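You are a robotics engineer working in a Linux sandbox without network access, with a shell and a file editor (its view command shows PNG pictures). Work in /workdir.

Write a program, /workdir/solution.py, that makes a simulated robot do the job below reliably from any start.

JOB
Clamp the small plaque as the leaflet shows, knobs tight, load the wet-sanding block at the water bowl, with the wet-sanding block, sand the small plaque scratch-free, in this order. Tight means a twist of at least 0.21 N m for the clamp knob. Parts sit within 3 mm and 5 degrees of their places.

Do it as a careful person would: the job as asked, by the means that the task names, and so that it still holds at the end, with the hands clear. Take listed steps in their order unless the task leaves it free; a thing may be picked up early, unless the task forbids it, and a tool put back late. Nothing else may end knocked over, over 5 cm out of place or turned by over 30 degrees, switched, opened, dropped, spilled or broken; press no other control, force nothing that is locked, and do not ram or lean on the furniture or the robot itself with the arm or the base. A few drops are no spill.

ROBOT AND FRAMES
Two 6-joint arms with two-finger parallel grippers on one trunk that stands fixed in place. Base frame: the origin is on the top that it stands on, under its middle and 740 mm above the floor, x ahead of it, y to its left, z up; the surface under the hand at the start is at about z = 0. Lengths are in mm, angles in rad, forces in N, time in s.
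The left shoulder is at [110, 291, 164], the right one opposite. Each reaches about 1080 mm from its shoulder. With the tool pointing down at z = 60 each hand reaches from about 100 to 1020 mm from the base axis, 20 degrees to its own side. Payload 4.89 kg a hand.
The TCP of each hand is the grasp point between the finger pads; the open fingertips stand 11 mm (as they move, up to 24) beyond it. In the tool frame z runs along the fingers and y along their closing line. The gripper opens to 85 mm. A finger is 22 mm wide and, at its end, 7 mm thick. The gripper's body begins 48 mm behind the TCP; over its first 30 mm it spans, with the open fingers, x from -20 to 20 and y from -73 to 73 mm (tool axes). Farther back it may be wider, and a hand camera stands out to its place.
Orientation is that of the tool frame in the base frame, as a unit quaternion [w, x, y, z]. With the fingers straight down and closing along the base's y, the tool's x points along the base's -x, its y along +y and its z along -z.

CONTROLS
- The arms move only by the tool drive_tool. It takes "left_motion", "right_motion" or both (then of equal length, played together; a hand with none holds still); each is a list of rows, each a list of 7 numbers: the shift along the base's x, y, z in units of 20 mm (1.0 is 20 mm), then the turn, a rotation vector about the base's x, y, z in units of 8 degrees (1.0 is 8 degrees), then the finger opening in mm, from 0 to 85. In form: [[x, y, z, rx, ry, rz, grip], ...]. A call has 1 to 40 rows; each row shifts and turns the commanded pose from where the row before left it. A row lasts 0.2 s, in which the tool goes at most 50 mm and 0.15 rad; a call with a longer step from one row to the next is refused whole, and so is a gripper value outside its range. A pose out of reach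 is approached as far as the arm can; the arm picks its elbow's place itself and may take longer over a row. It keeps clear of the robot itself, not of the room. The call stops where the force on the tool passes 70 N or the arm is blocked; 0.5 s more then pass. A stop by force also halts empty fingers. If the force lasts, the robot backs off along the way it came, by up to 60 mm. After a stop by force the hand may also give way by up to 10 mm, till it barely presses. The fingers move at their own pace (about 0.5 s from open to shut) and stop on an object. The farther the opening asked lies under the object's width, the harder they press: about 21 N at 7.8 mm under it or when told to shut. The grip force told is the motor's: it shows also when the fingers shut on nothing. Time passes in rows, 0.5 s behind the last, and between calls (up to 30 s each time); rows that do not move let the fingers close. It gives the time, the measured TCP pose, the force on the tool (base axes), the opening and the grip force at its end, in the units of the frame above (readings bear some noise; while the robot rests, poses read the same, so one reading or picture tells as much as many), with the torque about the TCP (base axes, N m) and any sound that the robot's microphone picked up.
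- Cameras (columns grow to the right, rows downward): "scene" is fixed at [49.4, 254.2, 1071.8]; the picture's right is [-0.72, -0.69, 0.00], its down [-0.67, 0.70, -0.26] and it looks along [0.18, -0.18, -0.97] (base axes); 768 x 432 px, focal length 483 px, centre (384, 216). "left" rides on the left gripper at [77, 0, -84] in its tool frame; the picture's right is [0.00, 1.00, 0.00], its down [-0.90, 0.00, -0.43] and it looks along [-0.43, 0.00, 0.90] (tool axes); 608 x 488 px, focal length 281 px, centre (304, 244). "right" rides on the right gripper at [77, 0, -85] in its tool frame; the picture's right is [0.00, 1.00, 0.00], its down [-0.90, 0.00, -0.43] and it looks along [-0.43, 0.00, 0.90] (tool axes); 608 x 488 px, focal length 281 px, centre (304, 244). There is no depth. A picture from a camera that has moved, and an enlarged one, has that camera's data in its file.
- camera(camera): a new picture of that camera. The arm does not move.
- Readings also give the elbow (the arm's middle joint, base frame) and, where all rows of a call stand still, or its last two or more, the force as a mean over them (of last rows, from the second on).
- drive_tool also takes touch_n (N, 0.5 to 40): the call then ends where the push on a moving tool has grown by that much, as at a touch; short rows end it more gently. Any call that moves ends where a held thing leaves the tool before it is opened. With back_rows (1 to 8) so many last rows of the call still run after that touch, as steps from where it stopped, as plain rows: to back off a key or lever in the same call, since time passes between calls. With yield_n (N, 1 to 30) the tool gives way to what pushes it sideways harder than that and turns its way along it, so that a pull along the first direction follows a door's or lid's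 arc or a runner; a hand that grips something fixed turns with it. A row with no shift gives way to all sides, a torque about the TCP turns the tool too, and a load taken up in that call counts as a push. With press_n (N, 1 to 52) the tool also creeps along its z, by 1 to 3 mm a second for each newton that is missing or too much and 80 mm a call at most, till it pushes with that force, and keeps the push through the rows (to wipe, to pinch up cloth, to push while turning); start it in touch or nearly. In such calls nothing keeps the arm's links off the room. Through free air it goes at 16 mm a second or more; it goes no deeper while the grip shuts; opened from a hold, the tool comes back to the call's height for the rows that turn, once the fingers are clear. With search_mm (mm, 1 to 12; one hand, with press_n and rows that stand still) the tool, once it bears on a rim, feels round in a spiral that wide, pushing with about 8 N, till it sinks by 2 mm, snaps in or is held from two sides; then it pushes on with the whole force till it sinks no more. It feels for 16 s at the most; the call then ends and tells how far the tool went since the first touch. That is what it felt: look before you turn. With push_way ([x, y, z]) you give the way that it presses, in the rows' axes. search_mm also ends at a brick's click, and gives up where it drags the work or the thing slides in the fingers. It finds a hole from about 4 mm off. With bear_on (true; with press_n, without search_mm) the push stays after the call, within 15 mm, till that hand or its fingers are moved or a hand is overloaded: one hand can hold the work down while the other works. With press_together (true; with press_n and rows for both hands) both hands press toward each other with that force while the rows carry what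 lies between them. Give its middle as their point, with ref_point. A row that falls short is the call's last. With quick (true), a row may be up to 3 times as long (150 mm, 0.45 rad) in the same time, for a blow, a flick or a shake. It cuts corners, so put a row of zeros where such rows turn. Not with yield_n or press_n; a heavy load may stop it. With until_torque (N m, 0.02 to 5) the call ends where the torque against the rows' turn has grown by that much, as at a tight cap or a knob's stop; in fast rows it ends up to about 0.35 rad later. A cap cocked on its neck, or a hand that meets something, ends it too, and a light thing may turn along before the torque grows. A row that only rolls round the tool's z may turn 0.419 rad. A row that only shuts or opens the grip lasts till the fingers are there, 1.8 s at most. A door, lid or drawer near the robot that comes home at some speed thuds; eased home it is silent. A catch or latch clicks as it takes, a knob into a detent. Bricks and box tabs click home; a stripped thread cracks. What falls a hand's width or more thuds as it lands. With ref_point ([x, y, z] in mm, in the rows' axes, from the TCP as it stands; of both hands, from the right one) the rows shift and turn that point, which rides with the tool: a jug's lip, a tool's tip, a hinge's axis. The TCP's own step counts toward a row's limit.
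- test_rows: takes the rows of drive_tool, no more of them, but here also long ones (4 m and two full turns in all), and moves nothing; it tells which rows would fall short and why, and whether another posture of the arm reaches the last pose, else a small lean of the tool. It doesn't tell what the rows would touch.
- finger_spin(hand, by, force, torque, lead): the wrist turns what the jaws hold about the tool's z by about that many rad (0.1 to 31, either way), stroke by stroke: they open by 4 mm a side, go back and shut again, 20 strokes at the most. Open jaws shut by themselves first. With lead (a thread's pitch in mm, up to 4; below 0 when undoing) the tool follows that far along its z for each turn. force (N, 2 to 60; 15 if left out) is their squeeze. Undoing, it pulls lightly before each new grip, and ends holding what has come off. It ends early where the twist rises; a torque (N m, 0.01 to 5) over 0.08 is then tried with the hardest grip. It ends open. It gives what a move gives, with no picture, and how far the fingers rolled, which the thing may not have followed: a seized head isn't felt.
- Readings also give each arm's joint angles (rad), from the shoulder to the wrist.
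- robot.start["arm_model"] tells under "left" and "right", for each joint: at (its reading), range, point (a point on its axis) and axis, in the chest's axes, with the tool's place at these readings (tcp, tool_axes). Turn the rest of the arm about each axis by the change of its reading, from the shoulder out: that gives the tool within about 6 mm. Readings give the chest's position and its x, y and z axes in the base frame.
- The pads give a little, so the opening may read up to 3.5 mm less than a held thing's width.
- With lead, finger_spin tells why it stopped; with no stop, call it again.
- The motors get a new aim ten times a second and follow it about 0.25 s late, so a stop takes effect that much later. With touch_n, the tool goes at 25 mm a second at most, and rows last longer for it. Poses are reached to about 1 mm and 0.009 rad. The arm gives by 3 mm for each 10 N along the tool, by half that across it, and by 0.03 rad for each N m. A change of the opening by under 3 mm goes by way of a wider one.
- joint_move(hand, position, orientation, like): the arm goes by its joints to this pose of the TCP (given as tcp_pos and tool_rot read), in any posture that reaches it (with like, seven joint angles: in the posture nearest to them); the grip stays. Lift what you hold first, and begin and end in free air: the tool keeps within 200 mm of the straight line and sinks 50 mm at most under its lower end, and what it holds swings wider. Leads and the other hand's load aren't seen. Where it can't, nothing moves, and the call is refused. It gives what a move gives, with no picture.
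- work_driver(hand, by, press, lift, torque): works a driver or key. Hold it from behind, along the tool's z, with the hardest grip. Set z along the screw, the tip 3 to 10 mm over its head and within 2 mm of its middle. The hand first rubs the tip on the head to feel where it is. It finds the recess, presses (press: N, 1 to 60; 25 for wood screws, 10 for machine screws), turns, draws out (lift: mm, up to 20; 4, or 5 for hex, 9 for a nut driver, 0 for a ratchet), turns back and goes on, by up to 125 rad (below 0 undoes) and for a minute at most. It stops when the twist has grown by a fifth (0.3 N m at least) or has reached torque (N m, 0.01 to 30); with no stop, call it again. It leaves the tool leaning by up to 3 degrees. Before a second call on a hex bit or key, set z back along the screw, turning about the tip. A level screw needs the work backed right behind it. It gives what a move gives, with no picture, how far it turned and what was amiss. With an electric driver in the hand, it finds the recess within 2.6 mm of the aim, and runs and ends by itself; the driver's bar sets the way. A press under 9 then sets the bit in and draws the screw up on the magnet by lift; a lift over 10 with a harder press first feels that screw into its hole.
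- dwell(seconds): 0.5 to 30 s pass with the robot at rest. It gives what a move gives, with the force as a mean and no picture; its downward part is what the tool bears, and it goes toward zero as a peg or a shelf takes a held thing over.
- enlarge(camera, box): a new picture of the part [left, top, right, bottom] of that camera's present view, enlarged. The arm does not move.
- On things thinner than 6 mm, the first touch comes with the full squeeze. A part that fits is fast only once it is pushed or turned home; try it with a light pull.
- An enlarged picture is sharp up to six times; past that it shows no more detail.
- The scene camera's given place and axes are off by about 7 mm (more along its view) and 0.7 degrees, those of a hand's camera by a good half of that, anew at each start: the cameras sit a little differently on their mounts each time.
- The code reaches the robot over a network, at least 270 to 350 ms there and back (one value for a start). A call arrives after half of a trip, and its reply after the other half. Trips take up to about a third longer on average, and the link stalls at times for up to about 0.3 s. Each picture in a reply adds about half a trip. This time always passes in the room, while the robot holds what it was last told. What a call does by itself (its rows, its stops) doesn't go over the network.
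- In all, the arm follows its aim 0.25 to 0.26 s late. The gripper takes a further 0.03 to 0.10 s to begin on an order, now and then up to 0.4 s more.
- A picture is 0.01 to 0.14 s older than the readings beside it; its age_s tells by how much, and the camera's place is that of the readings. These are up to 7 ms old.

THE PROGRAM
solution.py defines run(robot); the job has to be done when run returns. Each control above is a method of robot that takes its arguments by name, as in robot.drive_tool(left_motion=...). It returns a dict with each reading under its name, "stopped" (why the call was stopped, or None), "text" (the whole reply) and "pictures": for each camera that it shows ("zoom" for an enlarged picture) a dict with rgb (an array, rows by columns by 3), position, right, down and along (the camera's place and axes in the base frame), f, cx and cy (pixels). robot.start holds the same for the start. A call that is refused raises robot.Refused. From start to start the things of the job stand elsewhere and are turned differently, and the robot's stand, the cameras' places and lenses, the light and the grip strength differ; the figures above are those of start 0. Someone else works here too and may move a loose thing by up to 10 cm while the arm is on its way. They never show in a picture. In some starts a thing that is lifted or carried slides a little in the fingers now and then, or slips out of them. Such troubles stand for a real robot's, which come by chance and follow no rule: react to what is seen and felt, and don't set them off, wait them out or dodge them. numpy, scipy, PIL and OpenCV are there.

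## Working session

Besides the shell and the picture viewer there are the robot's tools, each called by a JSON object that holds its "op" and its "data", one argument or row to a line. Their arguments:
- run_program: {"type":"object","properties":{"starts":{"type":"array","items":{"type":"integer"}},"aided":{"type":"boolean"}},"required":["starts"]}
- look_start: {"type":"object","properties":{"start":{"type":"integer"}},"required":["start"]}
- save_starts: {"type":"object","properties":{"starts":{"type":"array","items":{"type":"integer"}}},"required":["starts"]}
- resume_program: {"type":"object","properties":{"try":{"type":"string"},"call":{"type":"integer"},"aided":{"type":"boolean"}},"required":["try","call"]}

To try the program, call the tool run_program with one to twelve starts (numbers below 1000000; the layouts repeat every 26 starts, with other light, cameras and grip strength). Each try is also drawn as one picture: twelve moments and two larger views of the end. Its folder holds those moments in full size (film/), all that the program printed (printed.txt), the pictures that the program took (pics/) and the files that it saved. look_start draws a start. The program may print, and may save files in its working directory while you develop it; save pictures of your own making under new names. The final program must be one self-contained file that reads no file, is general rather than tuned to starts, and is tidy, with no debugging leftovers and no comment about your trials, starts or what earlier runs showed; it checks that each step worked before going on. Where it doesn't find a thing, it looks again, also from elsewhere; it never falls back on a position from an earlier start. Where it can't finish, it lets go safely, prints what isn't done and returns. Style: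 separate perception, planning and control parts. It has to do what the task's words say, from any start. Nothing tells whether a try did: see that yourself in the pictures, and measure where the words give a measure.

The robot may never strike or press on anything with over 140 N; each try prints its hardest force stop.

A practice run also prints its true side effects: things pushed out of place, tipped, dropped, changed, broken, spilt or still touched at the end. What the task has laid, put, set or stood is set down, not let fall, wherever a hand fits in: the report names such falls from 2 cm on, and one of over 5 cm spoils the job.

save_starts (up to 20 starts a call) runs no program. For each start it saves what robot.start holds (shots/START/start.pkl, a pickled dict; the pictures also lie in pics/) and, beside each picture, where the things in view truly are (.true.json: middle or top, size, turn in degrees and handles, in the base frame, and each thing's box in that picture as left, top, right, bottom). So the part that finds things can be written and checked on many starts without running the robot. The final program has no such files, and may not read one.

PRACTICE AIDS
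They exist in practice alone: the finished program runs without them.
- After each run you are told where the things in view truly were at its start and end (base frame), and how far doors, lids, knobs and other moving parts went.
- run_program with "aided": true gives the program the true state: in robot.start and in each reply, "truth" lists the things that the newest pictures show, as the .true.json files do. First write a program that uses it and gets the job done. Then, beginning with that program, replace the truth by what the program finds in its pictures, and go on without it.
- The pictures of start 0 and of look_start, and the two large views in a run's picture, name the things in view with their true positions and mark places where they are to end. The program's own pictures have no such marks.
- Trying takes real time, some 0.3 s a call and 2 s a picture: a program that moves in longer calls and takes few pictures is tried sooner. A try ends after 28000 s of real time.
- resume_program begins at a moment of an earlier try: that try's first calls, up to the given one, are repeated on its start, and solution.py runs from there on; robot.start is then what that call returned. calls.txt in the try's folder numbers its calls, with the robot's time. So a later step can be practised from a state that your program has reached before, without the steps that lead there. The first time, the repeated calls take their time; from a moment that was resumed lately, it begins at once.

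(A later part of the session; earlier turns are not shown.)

```bash
cd /workdir; ls; ls src; wc -l src/*; cat src/a_geometry.py src/a2_things.py
```

```text
cal0.npy
cal1.npy
exp_core.py
k.py
meas.py
meas2.py
meas3.py
pics
runs
shots
solution.py
src
start0
t1.py
t2.py
t3.py
t4.py
t5.py
t6.py
t7.py
t8.py
t9.py
t_survey.py
util.py
v
a2_things.py
a_geometry.py
b_percept.py
c_arm.py
d_route.py
e_plan.py
   93 src/a2_things.py
   78 src/a_geometry.py
  312 src/b_percept.py
  101 src/c_arm.py
  108 src/d_route.py
  163 src/e_plan.py
  855 total
"""Clamp the plaque in the wet-sanding jig, wet the block and sand the plaque clear.

Lengths are in mm, angles in rad. A pose is a 4 x 4 matrix in the base frame.
The parts of this file: geometry, perception, planning, control, the job.
"""
import functools
import itertools
from dataclasses import dataclass, field, replace

import cv2
import numpy as np
from scipy.spatial.transform import Rotation

# ----------------------------------------------------------------------------
# Geometry
# ----------------------------------------------------------------------------

SIDES = ("right", "left")
UP = np.array([0.0, 0.0, 1.0])
DOWN = np.diag([-1.0, 1.0, -1.0, 1.0])
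deg = np.radians
inv = np.linalg.inv


class Setback(Exception):
    """A step did not work; it may be tried again."""


def shift(x=0.0, y=0.0, z=0.0):
    pose = np.eye(4)
    pose[:3, 3] = x, y, z
    return pose


def turn(x=0.0, y=0.0, z=0.0):
    pose = np.eye(4)
    pose[:3, :3] = Rotation.from_rotvec([x, y, z]).as_matrix()
    return pose


def twist(step):
    return shift(*step[:3]) @ turn(*step[3:])


def flat(x, y, z=0.0, yaw=0.0):
    return shift(x, y, z) @ turn(z=yaw)


def raised(pose, by):
    return shift(z=by) @ pose


def yaw_of(pose):
    return np.arctan2(pose[1, 0], pose[0, 0])


def wrap(angle):
    return (angle + np.pi) % (2 * np.pi) - np.pi


def apply(pose, points):
    return np.asarray(points, float) @ pose[:3, :3].T + pose[:3, 3]


def rotation_between(start, goal):
    return Rotation.from_matrix(goal[:3, :3] @ start[:3, :3].T).as_rotvec()


def distance(a, b):
    return float(np.linalg.norm(a[:3, 3] - b[:3, 3]))


def angle(a, b):
    return float(np.linalg.norm(rotation_between(a, b)))


def unit(vectors):
    return vectors / np.maximum(np.linalg.norm(vectors, axis=-1, keepdims=True), 1e-9)


def circle(radius, count):
    angles = np.arange(count) * 2 * np.pi / count
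    return radius * np.stack([np.cos(angles), np.sin(angles)], 1)


def box(length, width, corner=0.0):
    """A rectangle's outline, anticlockwise, with its corners cut off."""
    a, b = length / 2, width / 2
    half = [(a, corner - b), (a, b - corner), (a - corner, b), (corner - a, b)] if corner else [(a, -b), (a, b)]
    return np.array(half + [(-x, -y) for x, y in half])


# ----------------------------------------------------------------------------
# The things of the job
# ----------------------------------------------------------------------------

@dataclass(eq=False)
class Kind:
    """A kind of thing. Its frame lies in the middle of its underside, x along its length."""
    name: str
    size: tuple            # length, width and height overall
    outline: np.ndarray    # of the body that shows in pictures ...
    low: float             # ... which reaches from this height ...
    high: float            # ... to this one
    layer: str             # the picture's layer in which that body stands out
    levels: tuple          # that layer's value where it is surely not, and where it surely is
    contrast: float        # the weakest edge that counts
    slack: float           # how far a true edge may lie from the outline
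    least_match: float     # the poorest template match that is worth a closer look
    reddest: float = 1.0   # what is redder than this is something else
    round: bool = False

    def __post_init__(self):
        points, normals = [], []
        for start, end in zip(self.outline, np.roll(self.outline, -1, 0)):
            count = max(1, int(np.linalg.norm(end - start) / 3.5))
            points += [start + (end - start) * (k + 1) / (count + 1) for k in range(count)]
            normals += [unit(np.array([end[1] - start[1], start[0] - end[0], 0.0]))] * count
        self.points, self.normals = np.array(points), np.array(normals)

    def silhouette(self, eye):
        """Points on the edges that bound the body as seen from eye, with their outward normals."""
        facing = ((eye[:2] - self.points) * self.normals[:, :2]).sum(1) > 0
        return np.column_stack([self.points, np.where(facing, self.low, self.high)]), self.normals


JAW_OUTLINE = np.array([(45.5, -26), (45.5, 26), (-45.5, 26), (-33.3, 14), (-33.3, -14), (-45.5, -26)])
JAW = Kind("jig jaw", (91, 52, 12), JAW_OUTLINE, 0, 12, "blue", (0.08, 0.18), 0.04, 1.0, 0.5)
KNOB = Kind("clamp knob", (32, 32, 20), circle(15.6, 36), 8, 20, "dark", (0.08, 0.24), 0.04, 1.5, 0.55, 0.07, True)
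PLAQUE = Kind("plaque", (124, 52, 18), box(124, 52, 12), 0, 18, "yellow", (0.05, 0.095), 0.02, 1.0, 0.45, 0.125)
BLOCK = Kind("sanding block", (62, 40, 42), box(58, 37, 2), 12, 41, "orange", (0.17, 0.27), 0.05, 2.0, 0.6)
BOWL = Kind("water bowl", (141, 141, 45), circle(70.5, 60), 45, 45, "light", (-0.02, 0.02), 0.04, 2.5, 0.35, 0.1, True)
JIG = Kind("jig", (310, 120, 16), box(96, 56), 16.4, 16.4, "dark", (0.2, 0.45), 0.12, 0.8, 0.8, 0.1)

JAW_HOLE = 27.5      # of the stud's hole, along a jaw
STUD_AT = 124.0      # of the studs, along the jig
STUD_TOP = 46.0
THREAD_PITCH = 1.25
BOWL_FLOOR = 5.0


@dataclass(eq=False)
class Thing:
    kind: Kind
    pose: np.ndarray
    loose: bool = True

    def distance(self, points):
        size = np.array(self.kind.size, float)
        local = np.abs(apply(inv(self.pose @ shift(z=size[2] / 2)), points))
        if self.kind.round:
            local = np.stack([np.hypot(local[..., 0], local[..., 1]), 0 * local[..., 0], local[..., 2]], -1)
        beyond = local - size / 2
        return np.linalg.norm(np.maximum(beyond, 0), axis=-1) + np.minimum(beyond.max(-1), 0)


@dataclass
class Leaflet:
    """The leaflet's stand: a wedge whose frame lies in the middle of its front foot, x to the back."""
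    pose: np.ndarray
    doubt: float    # how much farther it may reach to each side
    WIDTH, DEPTH, HEIGHT, LEAN = 420.0, 193.0, 265.0, deg(30)

    def distance(self, points):
        x, y, z = np.moveaxis(apply(inv(self.pose), points), -1, 0)
        return np.max([z * np.sin(self.LEAN) - x * np.cos(self.LEAN), x - self.DEPTH, z - self.HEIGHT,
                       np.abs(y) - self.WIDTH / 2 - self.doubt], axis=0)

    def corners(self):
        section = [(4, 0), (self.HEIGHT * np.tan(self.LEAN), self.HEIGHT), (self.DEPTH, 0)]
        return apply(self.pose, [(x, y, z) for x, z in section for y in (-self.WIDTH / 2, self.WIDTH / 2)])
```

```bash
cd /workdir; cat src/b_percept.py
```

```text
# ----------------------------------------------------------------------------
# Perception
# ----------------------------------------------------------------------------

class View:
    """A picture with its camera's pose, balanced so that the table is about 1 in each colour."""

    def __init__(self, picture, camera=None):
        self.camera = camera_pose(picture) if camera is None else camera
        self.focal = float(picture["f"])
        self.centre = np.array([picture["cx"], picture["cy"]], float) - 0.5
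        rgb = np.asarray(picture["rgb"], np.float32)[..., :3]
        rgb = cv2.GaussianBlur(rgb, (0, 0), 0.7) / table_colour(rgb)
        r, g, b = np.moveaxis(rgb, -1, 0)
        self.layers = {
            "light": np.log(rgb.mean(2) + 0.1),
            "dark": -np.log(rgb.max(2) + 0.25),
            "blue": (b - r) / (b + r + 0.2),
            "yellow": np.maximum((r + g - 2 * b) / (r + g + 2 * b + 0.2), -0.02),
            "orange": np.maximum((r - b) / (r + b + 0.2), 0.0),
            "red": (r - g) / (r + g + 0.1)}
        self.hidden = np.zeros(r.shape, np.uint8)

    def features(self):
        grey = np.clip(150 * np.exp(self.layers["light"]), 0, 255).astype(np.uint8)
        spots, marks = cv2.SIFT_create(contrastThreshold=0.015).detectAndCompute(grey, 1 - self.hidden)
        return np.array([spot.pt for spot in spots]).reshape(-1, 2), marks

    def pixels(self, local):
        """The pixels of points that are given in the camera's frame."""
        return self.centre + self.focal * local[..., :2] / np.maximum(local[..., 2:], 1.0)

    def project(self, points):
        return self.pixels(apply(inv(self.camera), points))

    def rays(self, pixels):
        local = np.concatenate([(pixels - self.centre) / self.focal, np.ones((len(pixels), 1))], 1)
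        return unit(local @ self.camera[:3, :3].T)

    def sample(self, layer, pixels):
        """A layer's values at a grid of pixels; NaN outside the picture and where it is hidden."""
        u, v = (np.clip(pixels[..., k], -9, 9999).astype(np.float32) for k in (0, 1))
        image = np.where(self.hidden, np.nan, self.layers[layer]).astype(np.float32)
        return cv2.remap(image, u, v, cv2.INTER_LINEAR, borderValue=np.nan)

    def plan(self, layer, xs, ys, z, frame=np.eye(4)):
        """A layer as it would look from straight above, on a level at height z; rows run along y."""
        x, y = np.meshgrid(xs, ys)
        return self.sample(layer, self.project(apply(frame, np.stack([x, y, np.full_like(x, z)], -1))))

    def hide(self, points):
        """Mark the picture of a convex body as hidden."""
        local = apply(inv(self.camera), points)
        pairs = [(a, b) for a in local[local[:, 2] >= 10] for b in local[local[:, 2] < 10]]
        cuts = [a + (b - a) * (10 - a[2]) / (b[2] - a[2]) for a, b in pairs]
        local = np.array([*local[local[:, 2] >= 10], *cuts])
        if len(local) > 2:
            corners = np.clip(self.pixels(local), -2e4, 2e4).round().astype(np.int32)
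            cv2.fillConvexPoly(self.hidden, cv2.convexHull(corners), 1)

    def hide_spheres(self, spheres):
        for *centre, radius in spheres:
            sight = unit(centre - self.camera[:3, 3])
            side = unit(np.cross(sight, [0.3, 0.5, 0.8]))
            self.hide(centre + circle(1.08 * radius, 12) @ np.array([side, np.cross(sight, side)]))


def camera_pose(picture):
    pose = np.eye(4)
    axes = np.array([picture[key] for key in ("right", "down", "along")], float).T
    pose[:3, :3] = Rotation.from_matrix(axes).as_matrix()
    pose[:3, 3] = picture["position"]
    return pose


def table_colour(rgb):
    """The colour of the plain, light surfaces that fill most of a picture."""
    pixels = rgb[::4, ::4].reshape(-1, 3) + 1
    grey = pixels.mean(1)
    plain = np.ptp(pixels, axis=1) < 0.42 * grey
    light = grey > 0.45 * np.percentile(grey, 90)
    chosen = pixels[plain & light] if (plain & light).sum() > 200 else pixels
    shade = np.median(chosen / chosen.mean(1, keepdims=True), axis=0)
    return (shade * np.median(chosen.mean(1))).astype(np.float32)


@dataclass
class Fit:
    """A pose found in pictures: the share of the outline that is in sight, and of that, the share that fits."""
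    pose: np.ndarray
    seen: float
    support: float

    @property
    def good(self):
        return self.seen >= 0.45 and self.support >= 0.7

    @property
    def merit(self):
        return self.support * np.sqrt(self.seen)


def find_edges(view, kind, local, reach):
    """Search across a kind's silhouette, posed at local in the camera's frame, for the edge in the picture."""
    points, normals = kind.silhouette(inv(local)[:3, 3])
    pixels = view.pixels(apply(local, points))
    along = unit(view.pixels(apply(local, points + 0.1 * np.cross(UP, normals))) - pixels)
    across = np.stack([along[:, 1], -along[:, 0]], 1)
    outward = view.pixels(apply(local, points + 0.1 * normals)) - pixels
    across *= np.sign((across * outward).sum(1, keepdims=True))
    scale = view.focal / max(local[2, 3], 40.0)
    span = np.ceil(max(reach * scale, 2.0)) + 1
    steps = np.arange(-span, span + 0.1, 0.5)
    profile = view.sample(kind.layer, pixels[:, None] + across[:, None] * steps[:, None])
    visible = np.isfinite(profile[:, np.abs(steps) <= 2]).all(1)
    drop, steps = np.nan_to_num(profile[:, :-4] - profile[:, 4:]), steps[2:-2]
    best = (drop * (1 - 0.3 * np.abs(steps) / span)).argmax(1)
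    strength = drop[np.arange(len(best)), best]
    weight = np.clip(drop - 0.6 * strength[:, None], 0, None) * (np.abs(steps - steps[best, None]) <= 2)
    offset = (weight * steps).sum(1) / np.maximum(weight.sum(1), 1e-9)
    found = visible & (strength > kind.contrast)
    return Edges(points[found], (pixels + across * offset[:, None])[found], across[found],
                 visible.sum(), len(points), max(1.0, kind.slack * scale))


@dataclass
class Edges:
    points: np.ndarray
    pixels: np.ndarray
    across: np.ndarray
    visible: int
    total: int
    tolerance: float

    def misses(self, view, local):
        return ((view.pixels(apply(local, self.points)) - self.pixels) * self.across).sum(1)


def align(views, kind, seen_as, sigma, reaches):
    """Adjust parameters, each with a prior of zero and sigma, till the outline lies on the pictures' edges.

    seen_as(parameters) gives the thing's pose in each view's camera frame.
    """
    sigma = np.asarray(sigma, float)
    scaled = np.zeros(np.count_nonzero(sigma))
    spread = np.diag(sigma)[:, sigma > 0]

    def misses(values):
        return np.concatenate([e.misses(view, local) for e, view, local in zip(edges, views, seen_as(spread @ values))])

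    for reach in reaches:
        edges = [find_edges(view, kind, local, reach) for view, local in zip(views, seen_as(spread @ scaled))]
        tolerance = np.concatenate([np.full(len(e.points), e.tolerance) for e in edges])
        for softness in (reach, reach / 2, 0.5, 0.5):
            miss = misses(scaled)
            slopes = np.stack([(misses(scaled + 1e-4 * step) - miss) / 1e-4 for step in np.eye(len(scaled))], 1)
            weighted = slopes.T / (1 + (miss / (softness * tolerance)) ** 2)
            scaled = scaled - np.linalg.solve(weighted @ slopes + np.eye(len(scaled)), weighted @ miss + scaled)
    visible = sum(e.visible for e in edges)
    support = (np.abs(misses(scaled)) < tolerance).sum() / max(visible, 1)
    return spread @ scaled, visible / sum(e.total for e in edges), support


ON_A_LEVEL = (20, 20, 0, 0, 0, 0.3)
ANYHOW = (20, 20, 20, 0.3, 0.3, 0.3)
IN_THE_FINGERS = (6, 0.5, 4, 0.005, 0.12, 0.01)


def fit_pose(views, kind, pose, sigma=ON_A_LEVEL, frame=None, reaches=(8, 5, 3, 2)):
    """Refine a pose. It may change by about sigma along and about the axes of frame (else its own)."""
    frame = pose if frame is None else frame
    rest = inv(frame) @ pose
    cameras = [inv(view.camera) @ frame for view in views]

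    def seen_as(step):
        moved = twist(step) @ rest
        return [camera @ moved for camera in cameras]

    step, seen, support = align(views, kind, seen_as, sigma, reaches)
    return Fit(frame @ twist(step) @ rest, seen, support)


def calibrate(views, tools, mount, jig):
    """Find a hand camera's true mount and the jig's pose from views of the jig's pad."""
    def seen_as(step):
        return [inv(tool @ mount @ twist(step[:6])) @ jig @ flat(step[6], step[7], 0, step[8]) for tool in tools]

    step, seen, support = align(views, JIG, seen_as, [4, 4, 4, 0.01, 0.01, 0.01, 10, 10, 0.1], (12, 8, 4, 2, 2))
    return mount @ twist(step[:6]), Fit(jig @ flat(step[6], step[7], 0, step[8]), seen, support)


CELL = 2.5


def likeness(view, kind, xs, ys, level):
    """For each cell of a plan, how much it looks like the kind, from 0 to 1; NaN where it is unseen."""
    z = level + (kind.low + kind.high) / 2
    plan = view.plan(kind.layer, xs, ys, z)
    unseen = np.isnan(plan)
    if kind.layer == "dark":
        size = int(kind.size[1] * 1.8 / CELL) if kind is KNOB else 36
        plan = plan - cv2.morphologyEx(np.where(unseen, 0, plan), cv2.MORPH_OPEN, np.ones((size, size), np.uint8))
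    elif kind.layer == "light":
        plan = np.where(unseen, 0, plan)
        plan = plan - cv2.GaussianBlur(plan, (0, 0), 2)
    like = np.clip((plan - kind.levels[0]) / (kind.levels[1] - kind.levels[0]), 0, 1)
    like *= view.plan("red", xs, ys, z) < kind.reddest
    return np.where(unseen, np.nan, like).astype(np.float32)


def template(kind, yaw):
    """Masks of what lies just inside and just outside a kind's outline in a plan."""
    half = int((np.linalg.norm(kind.outline, axis=1).max() + 16) / CELL)
    corners = kind.outline @ turn(z=yaw)[:2, :2].T / CELL + half
    body = cv2.fillPoly(np.zeros((2 * half + 1,) * 2, np.uint8), [(corners * 16).round().astype(np.int32)], 1, shift=4)
    inside, outside = (CELL * cv2.distanceTransform(mask, cv2.DIST_L2, 5) for mask in (body, 1 - body))
    if kind is BOWL:
        masks = (inside > 0) & (inside <= 6), (outside > 0) & (outside <= 6)
    else:
        masks = inside > 3, (outside > 4) & (outside < 14)
    return [(mask / mask.sum()).astype(np.float32) for mask in masks]


def detect(view, kind, area, level=0.0, most=4):
    """The good fits of a kind that lies on a level within area (x from, x to, y from, y to), best first."""
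    xs, ys = np.arange(area[0] - 80, area[1] + 80, CELL), np.arange(area[2] - 80, area[3] + 80, CELL)
    like = likeness(view, kind, xs, ys, level)
    inner, outer = np.nan_to_num(like, nan=0.3), np.nan_to_num(like, nan=0.5)
    yaws = [0.0] if kind.round else deg(np.arange(0, 180, 12))
    scores = np.array([cv2.filter2D(inner, -1, core) - cv2.filter2D(outer, -1, ring)
                       for core, ring in (template(kind, yaw) for yaw in yaws)])
    score, fits = scores.max(0), []
    for _ in range(most):
        row, column = np.unravel_index(score.argmax(), score.shape)
        if score[row, column] < kind.least_match:
            break
        pose = flat(xs[column], ys[row], level, yaws[scores[:, row, column].argmax()])
        fits.append(fit_lying(view, kind, pose))
        cv2.circle(score, (int(column), int(row)), int(0.8 * kind.size[1] / CELL), 0, -1)
    return sorted((fit for fit in fits if fit.good), key=lambda fit: -fit.merit)


def fit_lying(view, kind, pose):
    """The best fit near a rough pose on a level; a jaw may point either way."""
    starts = [pose, pose @ turn(z=np.pi)] if kind is JAW else [pose]
    return max((fit_pose([view], kind, start, reaches=reaches) for start in starts
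                for reaches in ((8, 5, 3, 2), (3, 3, 2))), key=lambda fit: fit.support)


def find_wall(view):
    """The y at which the light table ends at the dark side wall, or None."""
    ys = view.camera[1, 3] + np.arange(-30, 400, 2.0)
    plan = view.plan("light", np.arange(0, 720, 6.0), ys, 0.0)
    steps = [row[np.isfinite(row)] for row in plan[:-12] - plan[12:]]
    score = np.convolve([np.percentile(row, 30) if len(row) > 25 else 0.0 for row in steps], np.ones(9) / 9, "same")
    return float(ys[score.argmax() + 6]) if score.max() > 0.2 else None


def raised_points(one, two):
    """Points in space that two views both show, found by matching their features."""
    (spots_one, marks_one), (spots_two, marks_two) = one.features, two.features
    if min(len(spots_one), len(spots_two)) < 10:
        return np.zeros((0, 3))
    matches = [a for a, b in cv2.BFMatcher().knnMatch(marks_one, marks_two, k=2) if a.distance < 0.8 * b.distance]
    first = one.rays(spots_one[[match.queryIdx for match in matches]])
    second = two.rays(spots_two[[match.trainIdx for match in matches]])
    base = two.camera[:3, 3] - one.camera[:3, 3]
    cosine = np.minimum((first * second).sum(1), 0.9999)
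    depth_one = (first @ base - cosine * (second @ base)) / (1 - cosine ** 2)
    depth_two = (cosine * (first @ base) - second @ base) / (1 - cosine ** 2)
    a, b = one.camera[:3, 3] + first * depth_one[:, None], two.camera[:3, 3] + second * depth_two[:, None]
    sound = (np.linalg.norm(a - b, axis=1) < 8) & (np.minimum(depth_one, depth_two) > 0) & (cosine < 0.99)
    return ((a + b) / 2)[sound & (a[:, 2] > 20)]


def find_leaflet(views):
    """The standing leaflet, from the points of its print, or None."""
    points = np.concatenate([raised_points(*pair) for pair in itertools.combinations(views, 2)])
    points = points[(points[:, 2] < Leaflet.HEIGHT) & (points[:, 0] > 300)]
    inliers, pose = points[:0], None
    for yaw in deg(np.arange(-30, 31)):
        local = apply(turn(z=-yaw), points)
        feet = local[:, 0] - local[:, 2] * np.tan(Leaflet.LEAN)
        alike = (np.abs(feet - feet[:, None]) < 6) & (np.abs(local[:, 1] - local[:, 1, None]) < 330)
        if alike.size and alike.sum(1).max() > len(inliers):
            chosen = alike[alike.sum(1).argmax()]
            inliers, pose = local[chosen], turn(z=yaw) @ shift(np.median(feet[chosen]))
    if len(inliers) < 15:
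        return None
    low, high = np.sort(inliers[:, 1])[[1, -2]]
    return Leaflet(pose @ shift(y=(low + high) / 2), max(0.0, Leaflet.WIDTH - (high - low)) / 2)


def bare_table(views, pose, half):
    """Whether a square round a pose looked like bare table in the views."""
    steps = np.arange(-half, half + 1, 8.0)
    bare = np.zeros((len(steps),) * 2, bool)
    for view in views:
        blue, red, light = (view.plan(layer, steps, steps, 0.0, pose) for layer in ("blue", "red", "light"))
        bare |= (np.abs(blue) < 0.07) & (np.abs(red) < 0.06) & (light > -0.6)
    return bare.mean() > 0.97


def haze_share(views, pose):
    """The share of the plaque's top that no view shows as clear amber; scratched resin looks pale."""
    xs, ys = np.arange(-58, 59, 2.0), np.arange(-22, 23, 2.0)
    top = np.abs(xs) + np.abs(ys[:, None]) < 70
    amber = np.max([np.nan_to_num(view.plan("yellow", xs, ys, PLAQUE.high, pose)) for view in views], axis=0)
    return float((amber[top] < 0.2).mean())
```

```bash
cd /workdir; cat src/c_arm.py src/d_route.py
```

```text
# ----------------------------------------------------------------------------
# Planning
# ----------------------------------------------------------------------------

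HAND = {"right": 1.0, "left": -1.0}
ARM_FOOT = {"right": np.array([60.0, -420.0, 0.0]), "left": np.array([60.0, 420.0, 0.0])}
SHOULDER_HEIGHT, UPPER_ARM, FOREARM = 164.0, 425.0, 392.0
WRIST_OFFSET, WRIST_LINK, TOOL_LENGTH = 134.0, 100.0, 242.0

POLE = np.array([[0, 0, 0, 50], [0, 0, 45, 28]] + [[-0.27 * z, 0, 65 + z, 19] for z in range(0, 800, 25)], float)


def fingertip_reach(opening):
    """How far the fingertips stand beyond the TCP."""
    return float(np.interp(opening, [0, 32, 52, 70, 85], [23.9, 23.3, 20.7, 16.3, 11.0]))


def gripper_spheres(opening):
    """Rows of x, y, z, radius in the tool frame that cover the wrist's end, gripper and camera."""
    tip, half = fingertip_reach(opening), opening / 2
    rows = [[0, 0, -z, 40] for z in (262, 222, 182, 142, 110)] + [[0, 0, -80, 30], [45, 0, -115, 20]]
    rows += [[80, y, -97, 19] for y in (-30, 0, 30)]
    for s in (-1, 1):
        rows += [[0, s * (35 + 0.2 * opening), -63, 22], [0, s * (half + 10), tip - 45, 16],
                 [0, s * (half + 4), tip - 25, 12]]
        rows += [[x, s * (half + 3), tip - 6, 6] for x in (-6, 6)]
    return np.array(rows, float)


class ArmShape:
    """One arm at several tool poses: joint room and spheres (poses x spheres x 4)."""

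    def __init__(self, side, poses, opening=85.0, load=None):
        poses = np.asarray(poses).reshape(-1, 4, 4)
        s, foot = HAND[side], ARM_FOOT[side]
        along = poses[:, :3, 2]
        wrist = poses[:, :3, 3] - TOOL_LENGTH * along - foot
        radius = np.hypot(wrist[:, 0], wrist[:, 1])
        self.azimuth = (np.arctan2(wrist[:, 1], wrist[:, 0])
                        - np.arcsin(s * WRIST_OFFSET / np.maximum(radius, WRIST_OFFSET)))
        out = np.stack([np.cos(self.azimuth), np.sin(self.azimuth), 0 * radius], -1)
        across = np.cross(UP, out)
        link = unit(np.cross(along, across))
        knee = wrist - WRIST_LINK * link
        ahead, above = (knee * out).sum(-1), knee[:, 2] - SHOULDER_HEIGHT
        span = np.hypot(ahead, above)
        bend = np.arccos(np.clip((span ** 2 - UPPER_ARM ** 2 - FOREARM ** 2) / (2 * UPPER_ARM * FOREARM), -1, 1))
        lift = np.arctan2(ahead, above) - np.arctan2(FOREARM * np.sin(bend), UPPER_ARM + FOREARM * np.cos(bend))
        self.roll = np.arctan2((poses[:, :3, 0] * np.cross(along, link)).sum(-1),
                               -(poses[:, :3, 0] * link).sum(-1))
        self.joint_room = np.min([radius - WRIST_OFFSET - 8, UPPER_ARM + FOREARM - 8 - span, span - 155,
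                                  200 * (lift + 1.6), 200 * (deg(171) - np.abs(self.roll))], axis=0)

        inward = s * across
        shoulder = foot + SHOULDER_HEIGHT * UP + 0 * out
        elbow = shoulder + UPPER_ARM * (np.sin(lift)[:, None] * out + np.cos(lift)[:, None] * UP)
        knee = knee + foot

        def chain(start, end, count, size):
            centres = start[:, None] + (end - start)[:, None] * np.linspace(0, 1, count)[:, None]
            return np.concatenate([centres, np.full((len(poses), count, 1), float(size))], -1)

        def carried(rows):
            centres = np.einsum("nij,kj->nki", poses[:, :3, :3], rows[:, :3]) + poses[:, None, :3, 3]
            return np.concatenate([centres, np.broadcast_to(rows[:, 3:], (len(poses), len(rows), 1))], -1)

        self.trunk = np.concatenate([
            chain(shoulder - 164 * UP, shoulder - 160 * UP, 1, 76),
            chain(shoulder - 110 * UP, shoulder + 20 * UP, 4, 60),
            chain(shoulder + 50 * inward, shoulder + 158 * inward, 4, 60),
            chain(shoulder + 138 * inward, elbow + 138 * inward, 10, 50)], 1)
        self.forearm = np.concatenate([
            chain(elbow + 27 * inward, elbow + 147 * inward, 4, 57),
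            chain(elbow + 7 * inward, knee - 127 * inward, 10, 40),
            chain(knee - 150 * inward, knee - 50 * inward, 4, 42)], 1)
        hand = gripper_spheres(opening)
        self.hand = np.concatenate([chain(knee - 10 * link, knee + 60 * link, 3, 40), carried(hand)], 1)
        self.load = carried(np.zeros((0, 4)) if load is None else load)
        self.all = np.concatenate([self.trunk, self.forearm, self.hand, self.load], 1)


def sphere_gap(a, b):
    """The least gap between two sets of spheres; leading axes broadcast."""
    apart = np.linalg.norm(a[..., :, None, :3] - b[..., None, :, :3], axis=-1)
    return (apart - a[..., :, None, 3] - b[..., None, :, 3]).min((-1, -2))


def gripper_bodies(opening):
    """Convex bodies (their corners, in the tool frame) that a hand's own camera sees of its gripper."""
    tip, half = fingertip_reach(opening), opening / 2
    knuckle = 40 + 0.42 * opening

    def slab(*levels):
        return np.array([(x, y, z) for z, depth, span in levels for x in (-depth, depth) for y in span])

    bodies = [slab((-44, 21, (-knuckle, knuckle)), (-75, 40, (-knuckle, knuckle)))]
    finger = slab((tip + 1, 12, (half - 1, half + 8)), (tip - 38, 13, (half - 1, half + 14)))
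    links = slab((tip - 33, 15, (half - 2, half + 23)), (-50, 21, (8, knuckle)))
    return bodies + [body * [1, s, 1] for body in (finger, links) for s in (-1, 1)]


@dataclass
class Room:
    """What is known of the surroundings."""
    wall: float
    leaflet: Leaflet
    things: list = field(default_factory=list)

    def fixture_gap(self, spheres):
        """The gap to the side wall and the leaflet, for each pose."""
        gap = np.minimum(self.wall - spheres[..., 1], self.leaflet.distance(spheres[..., :3]))
        return (gap - spheres[..., 3]).min(-1)

    def thing_gap(self, spheres, ignore=()):
        """The gap to the things on the table, for each pose."""
        gaps = [(thing.distance(spheres[..., :3]) - spheres[..., 3]).min(-1)
                for thing in self.things if thing not in ignore]
        return np.min(gaps, axis=0) if gaps else np.full(spheres.shape[:-2], np.inf)


@dataclass
class Mover:
    """An arm as it is about to move: what it carries and what it has to keep clear of."""
    side: str
    room: Room
    opening: float = 85.0
    load: np.ndarray = None
    other: np.ndarray = None
    ignore: tuple = ()

    def shape(self, poses):
        return ArmShape(self.side, poses, self.opening, self.load)

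    def margins(self, poses):
        """Spare room at each pose (poses x kinds of limit); below zero it is too tight."""
        arm = self.shape(poses)
        tool = np.concatenate([arm.hand, arm.load], 1)
        moving = np.concatenate([arm.trunk[:, 5:], arm.forearm, tool], 1)
        return np.stack([
            arm.joint_room,
            sphere_gap(tool, arm.trunk) - 12,
            sphere_gap(moving, POLE) - 2,
            sphere_gap(moving, self.other) - 15,
            self.room.fixture_gap(moving) - 10,
            self.room.thing_gap(tool, self.ignore) - 2], -1)

    def margin(self, poses):
        return float(self.margins(poses).min())

    def glide(self, start, goal, bow=0.0, stride=40.0):
        """Poses from start to goal: straight, or with bow 1 on an arc round the arm's foot."""
        foot = ARM_FOOT[self.side]
        ends = self.shape([start, goal])
        yaws, tilts = zip(*map(yaw_and_tilt, (start, goal)))
        joints_way = np.diff(ends.roll + ends.azimuth)[0]
        spin = joints_way + wrap(yaws[1] - yaws[0] - joints_way)
        a, b = start[:3, 3] - foot, goal[:3, 3] - foot
        bearing, radius = np.arctan2([a[1], b[1]], [a[0], b[0]]), np.hypot([a[0], b[0]], [a[1], b[1]])
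        length = np.linalg.norm(b - a)
        if bow:
            length = np.linalg.norm([radius.max() * np.ptp(bearing), np.ptp(radius), b[2] - a[2]])
        count = int(np.ceil(max(length / stride, (abs(spin) + np.linalg.norm(tilts[1] - tilts[0])) / 0.13, 1)))
        poses = []
        for t in np.arange(1, count + 1) / count:
            place = a + t * (b - a)
            heading = np.interp(t, [0, 1], bearing)
            arc = np.interp(t, [0, 1], radius) * np.array([np.cos(heading), np.sin(heading)])
            place[:2] += bow * (arc - place[:2])
            poses.append(flat(*(foot + place), yaws[0] + t * spin) @ turn(*(tilts[0] + t * (tilts[1] - tilts[0]))) @ DOWN)
        return poses

    def routes(self, start, goal, tries=60):
        """Clear ways from start to goal, the plainest first."""
        allowed = np.minimum(self.margins([start, goal]).min(0) - 3, 0)
        for vias, bow in itertools.islice(self.detours(start, goal), tries):
            stops = [start, *vias, goal]
            if vias and (self.margins(vias) < allowed).any():
                continue
            path = [pose for a, b in zip(stops, stops[1:]) for pose in self.glide(a, b, bow)]
            if (self.margins(path) >= allowed).all():
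                yield path

    @staticmethod
    def detours(start, goal):
        def placed(orientation, place):
            pose = orientation.copy()
            pose[:3, 3] = place
            return pose

        a, b = start[:3, 3], goal[:3, 3]
        top = max(a[2], b[2])
        level = [placed(start, [*a[:2], top]), placed(goal, [*b[:2], top])]
        for vias in ([], level, [placed(goal, a)], [placed(start, b)]):
            yield from ((vias, 0.0), (vias, 1.0))
        chance = np.random.default_rng(0)
        for spread in itertools.count(60, 6):
            middle = (a + b) / 2 + [*chance.uniform(-spread, spread, 2), 0]
            middle[2] = top + chance.choice([0, 1]) * chance.uniform(0, spread)
            ends = [[start], [goal], [start, goal]][chance.integers(3)]
            yield [placed(end, middle) for end in ends], float(chance.integers(2))


def yaw_and_tilt(pose):
    """Split a tool's orientation into a turn about the vertical and a tilt that rides with it."""
    x, y, z, w = Rotation.from_matrix((pose @ DOWN)[:3, :3]).as_quat()
    yaw = wrap(2 * np.arctan2(z, w))
    return yaw, Rotation.from_matrix((turn(z=-yaw) @ pose @ DOWN)[:3, :3]).as_rotvec()
```

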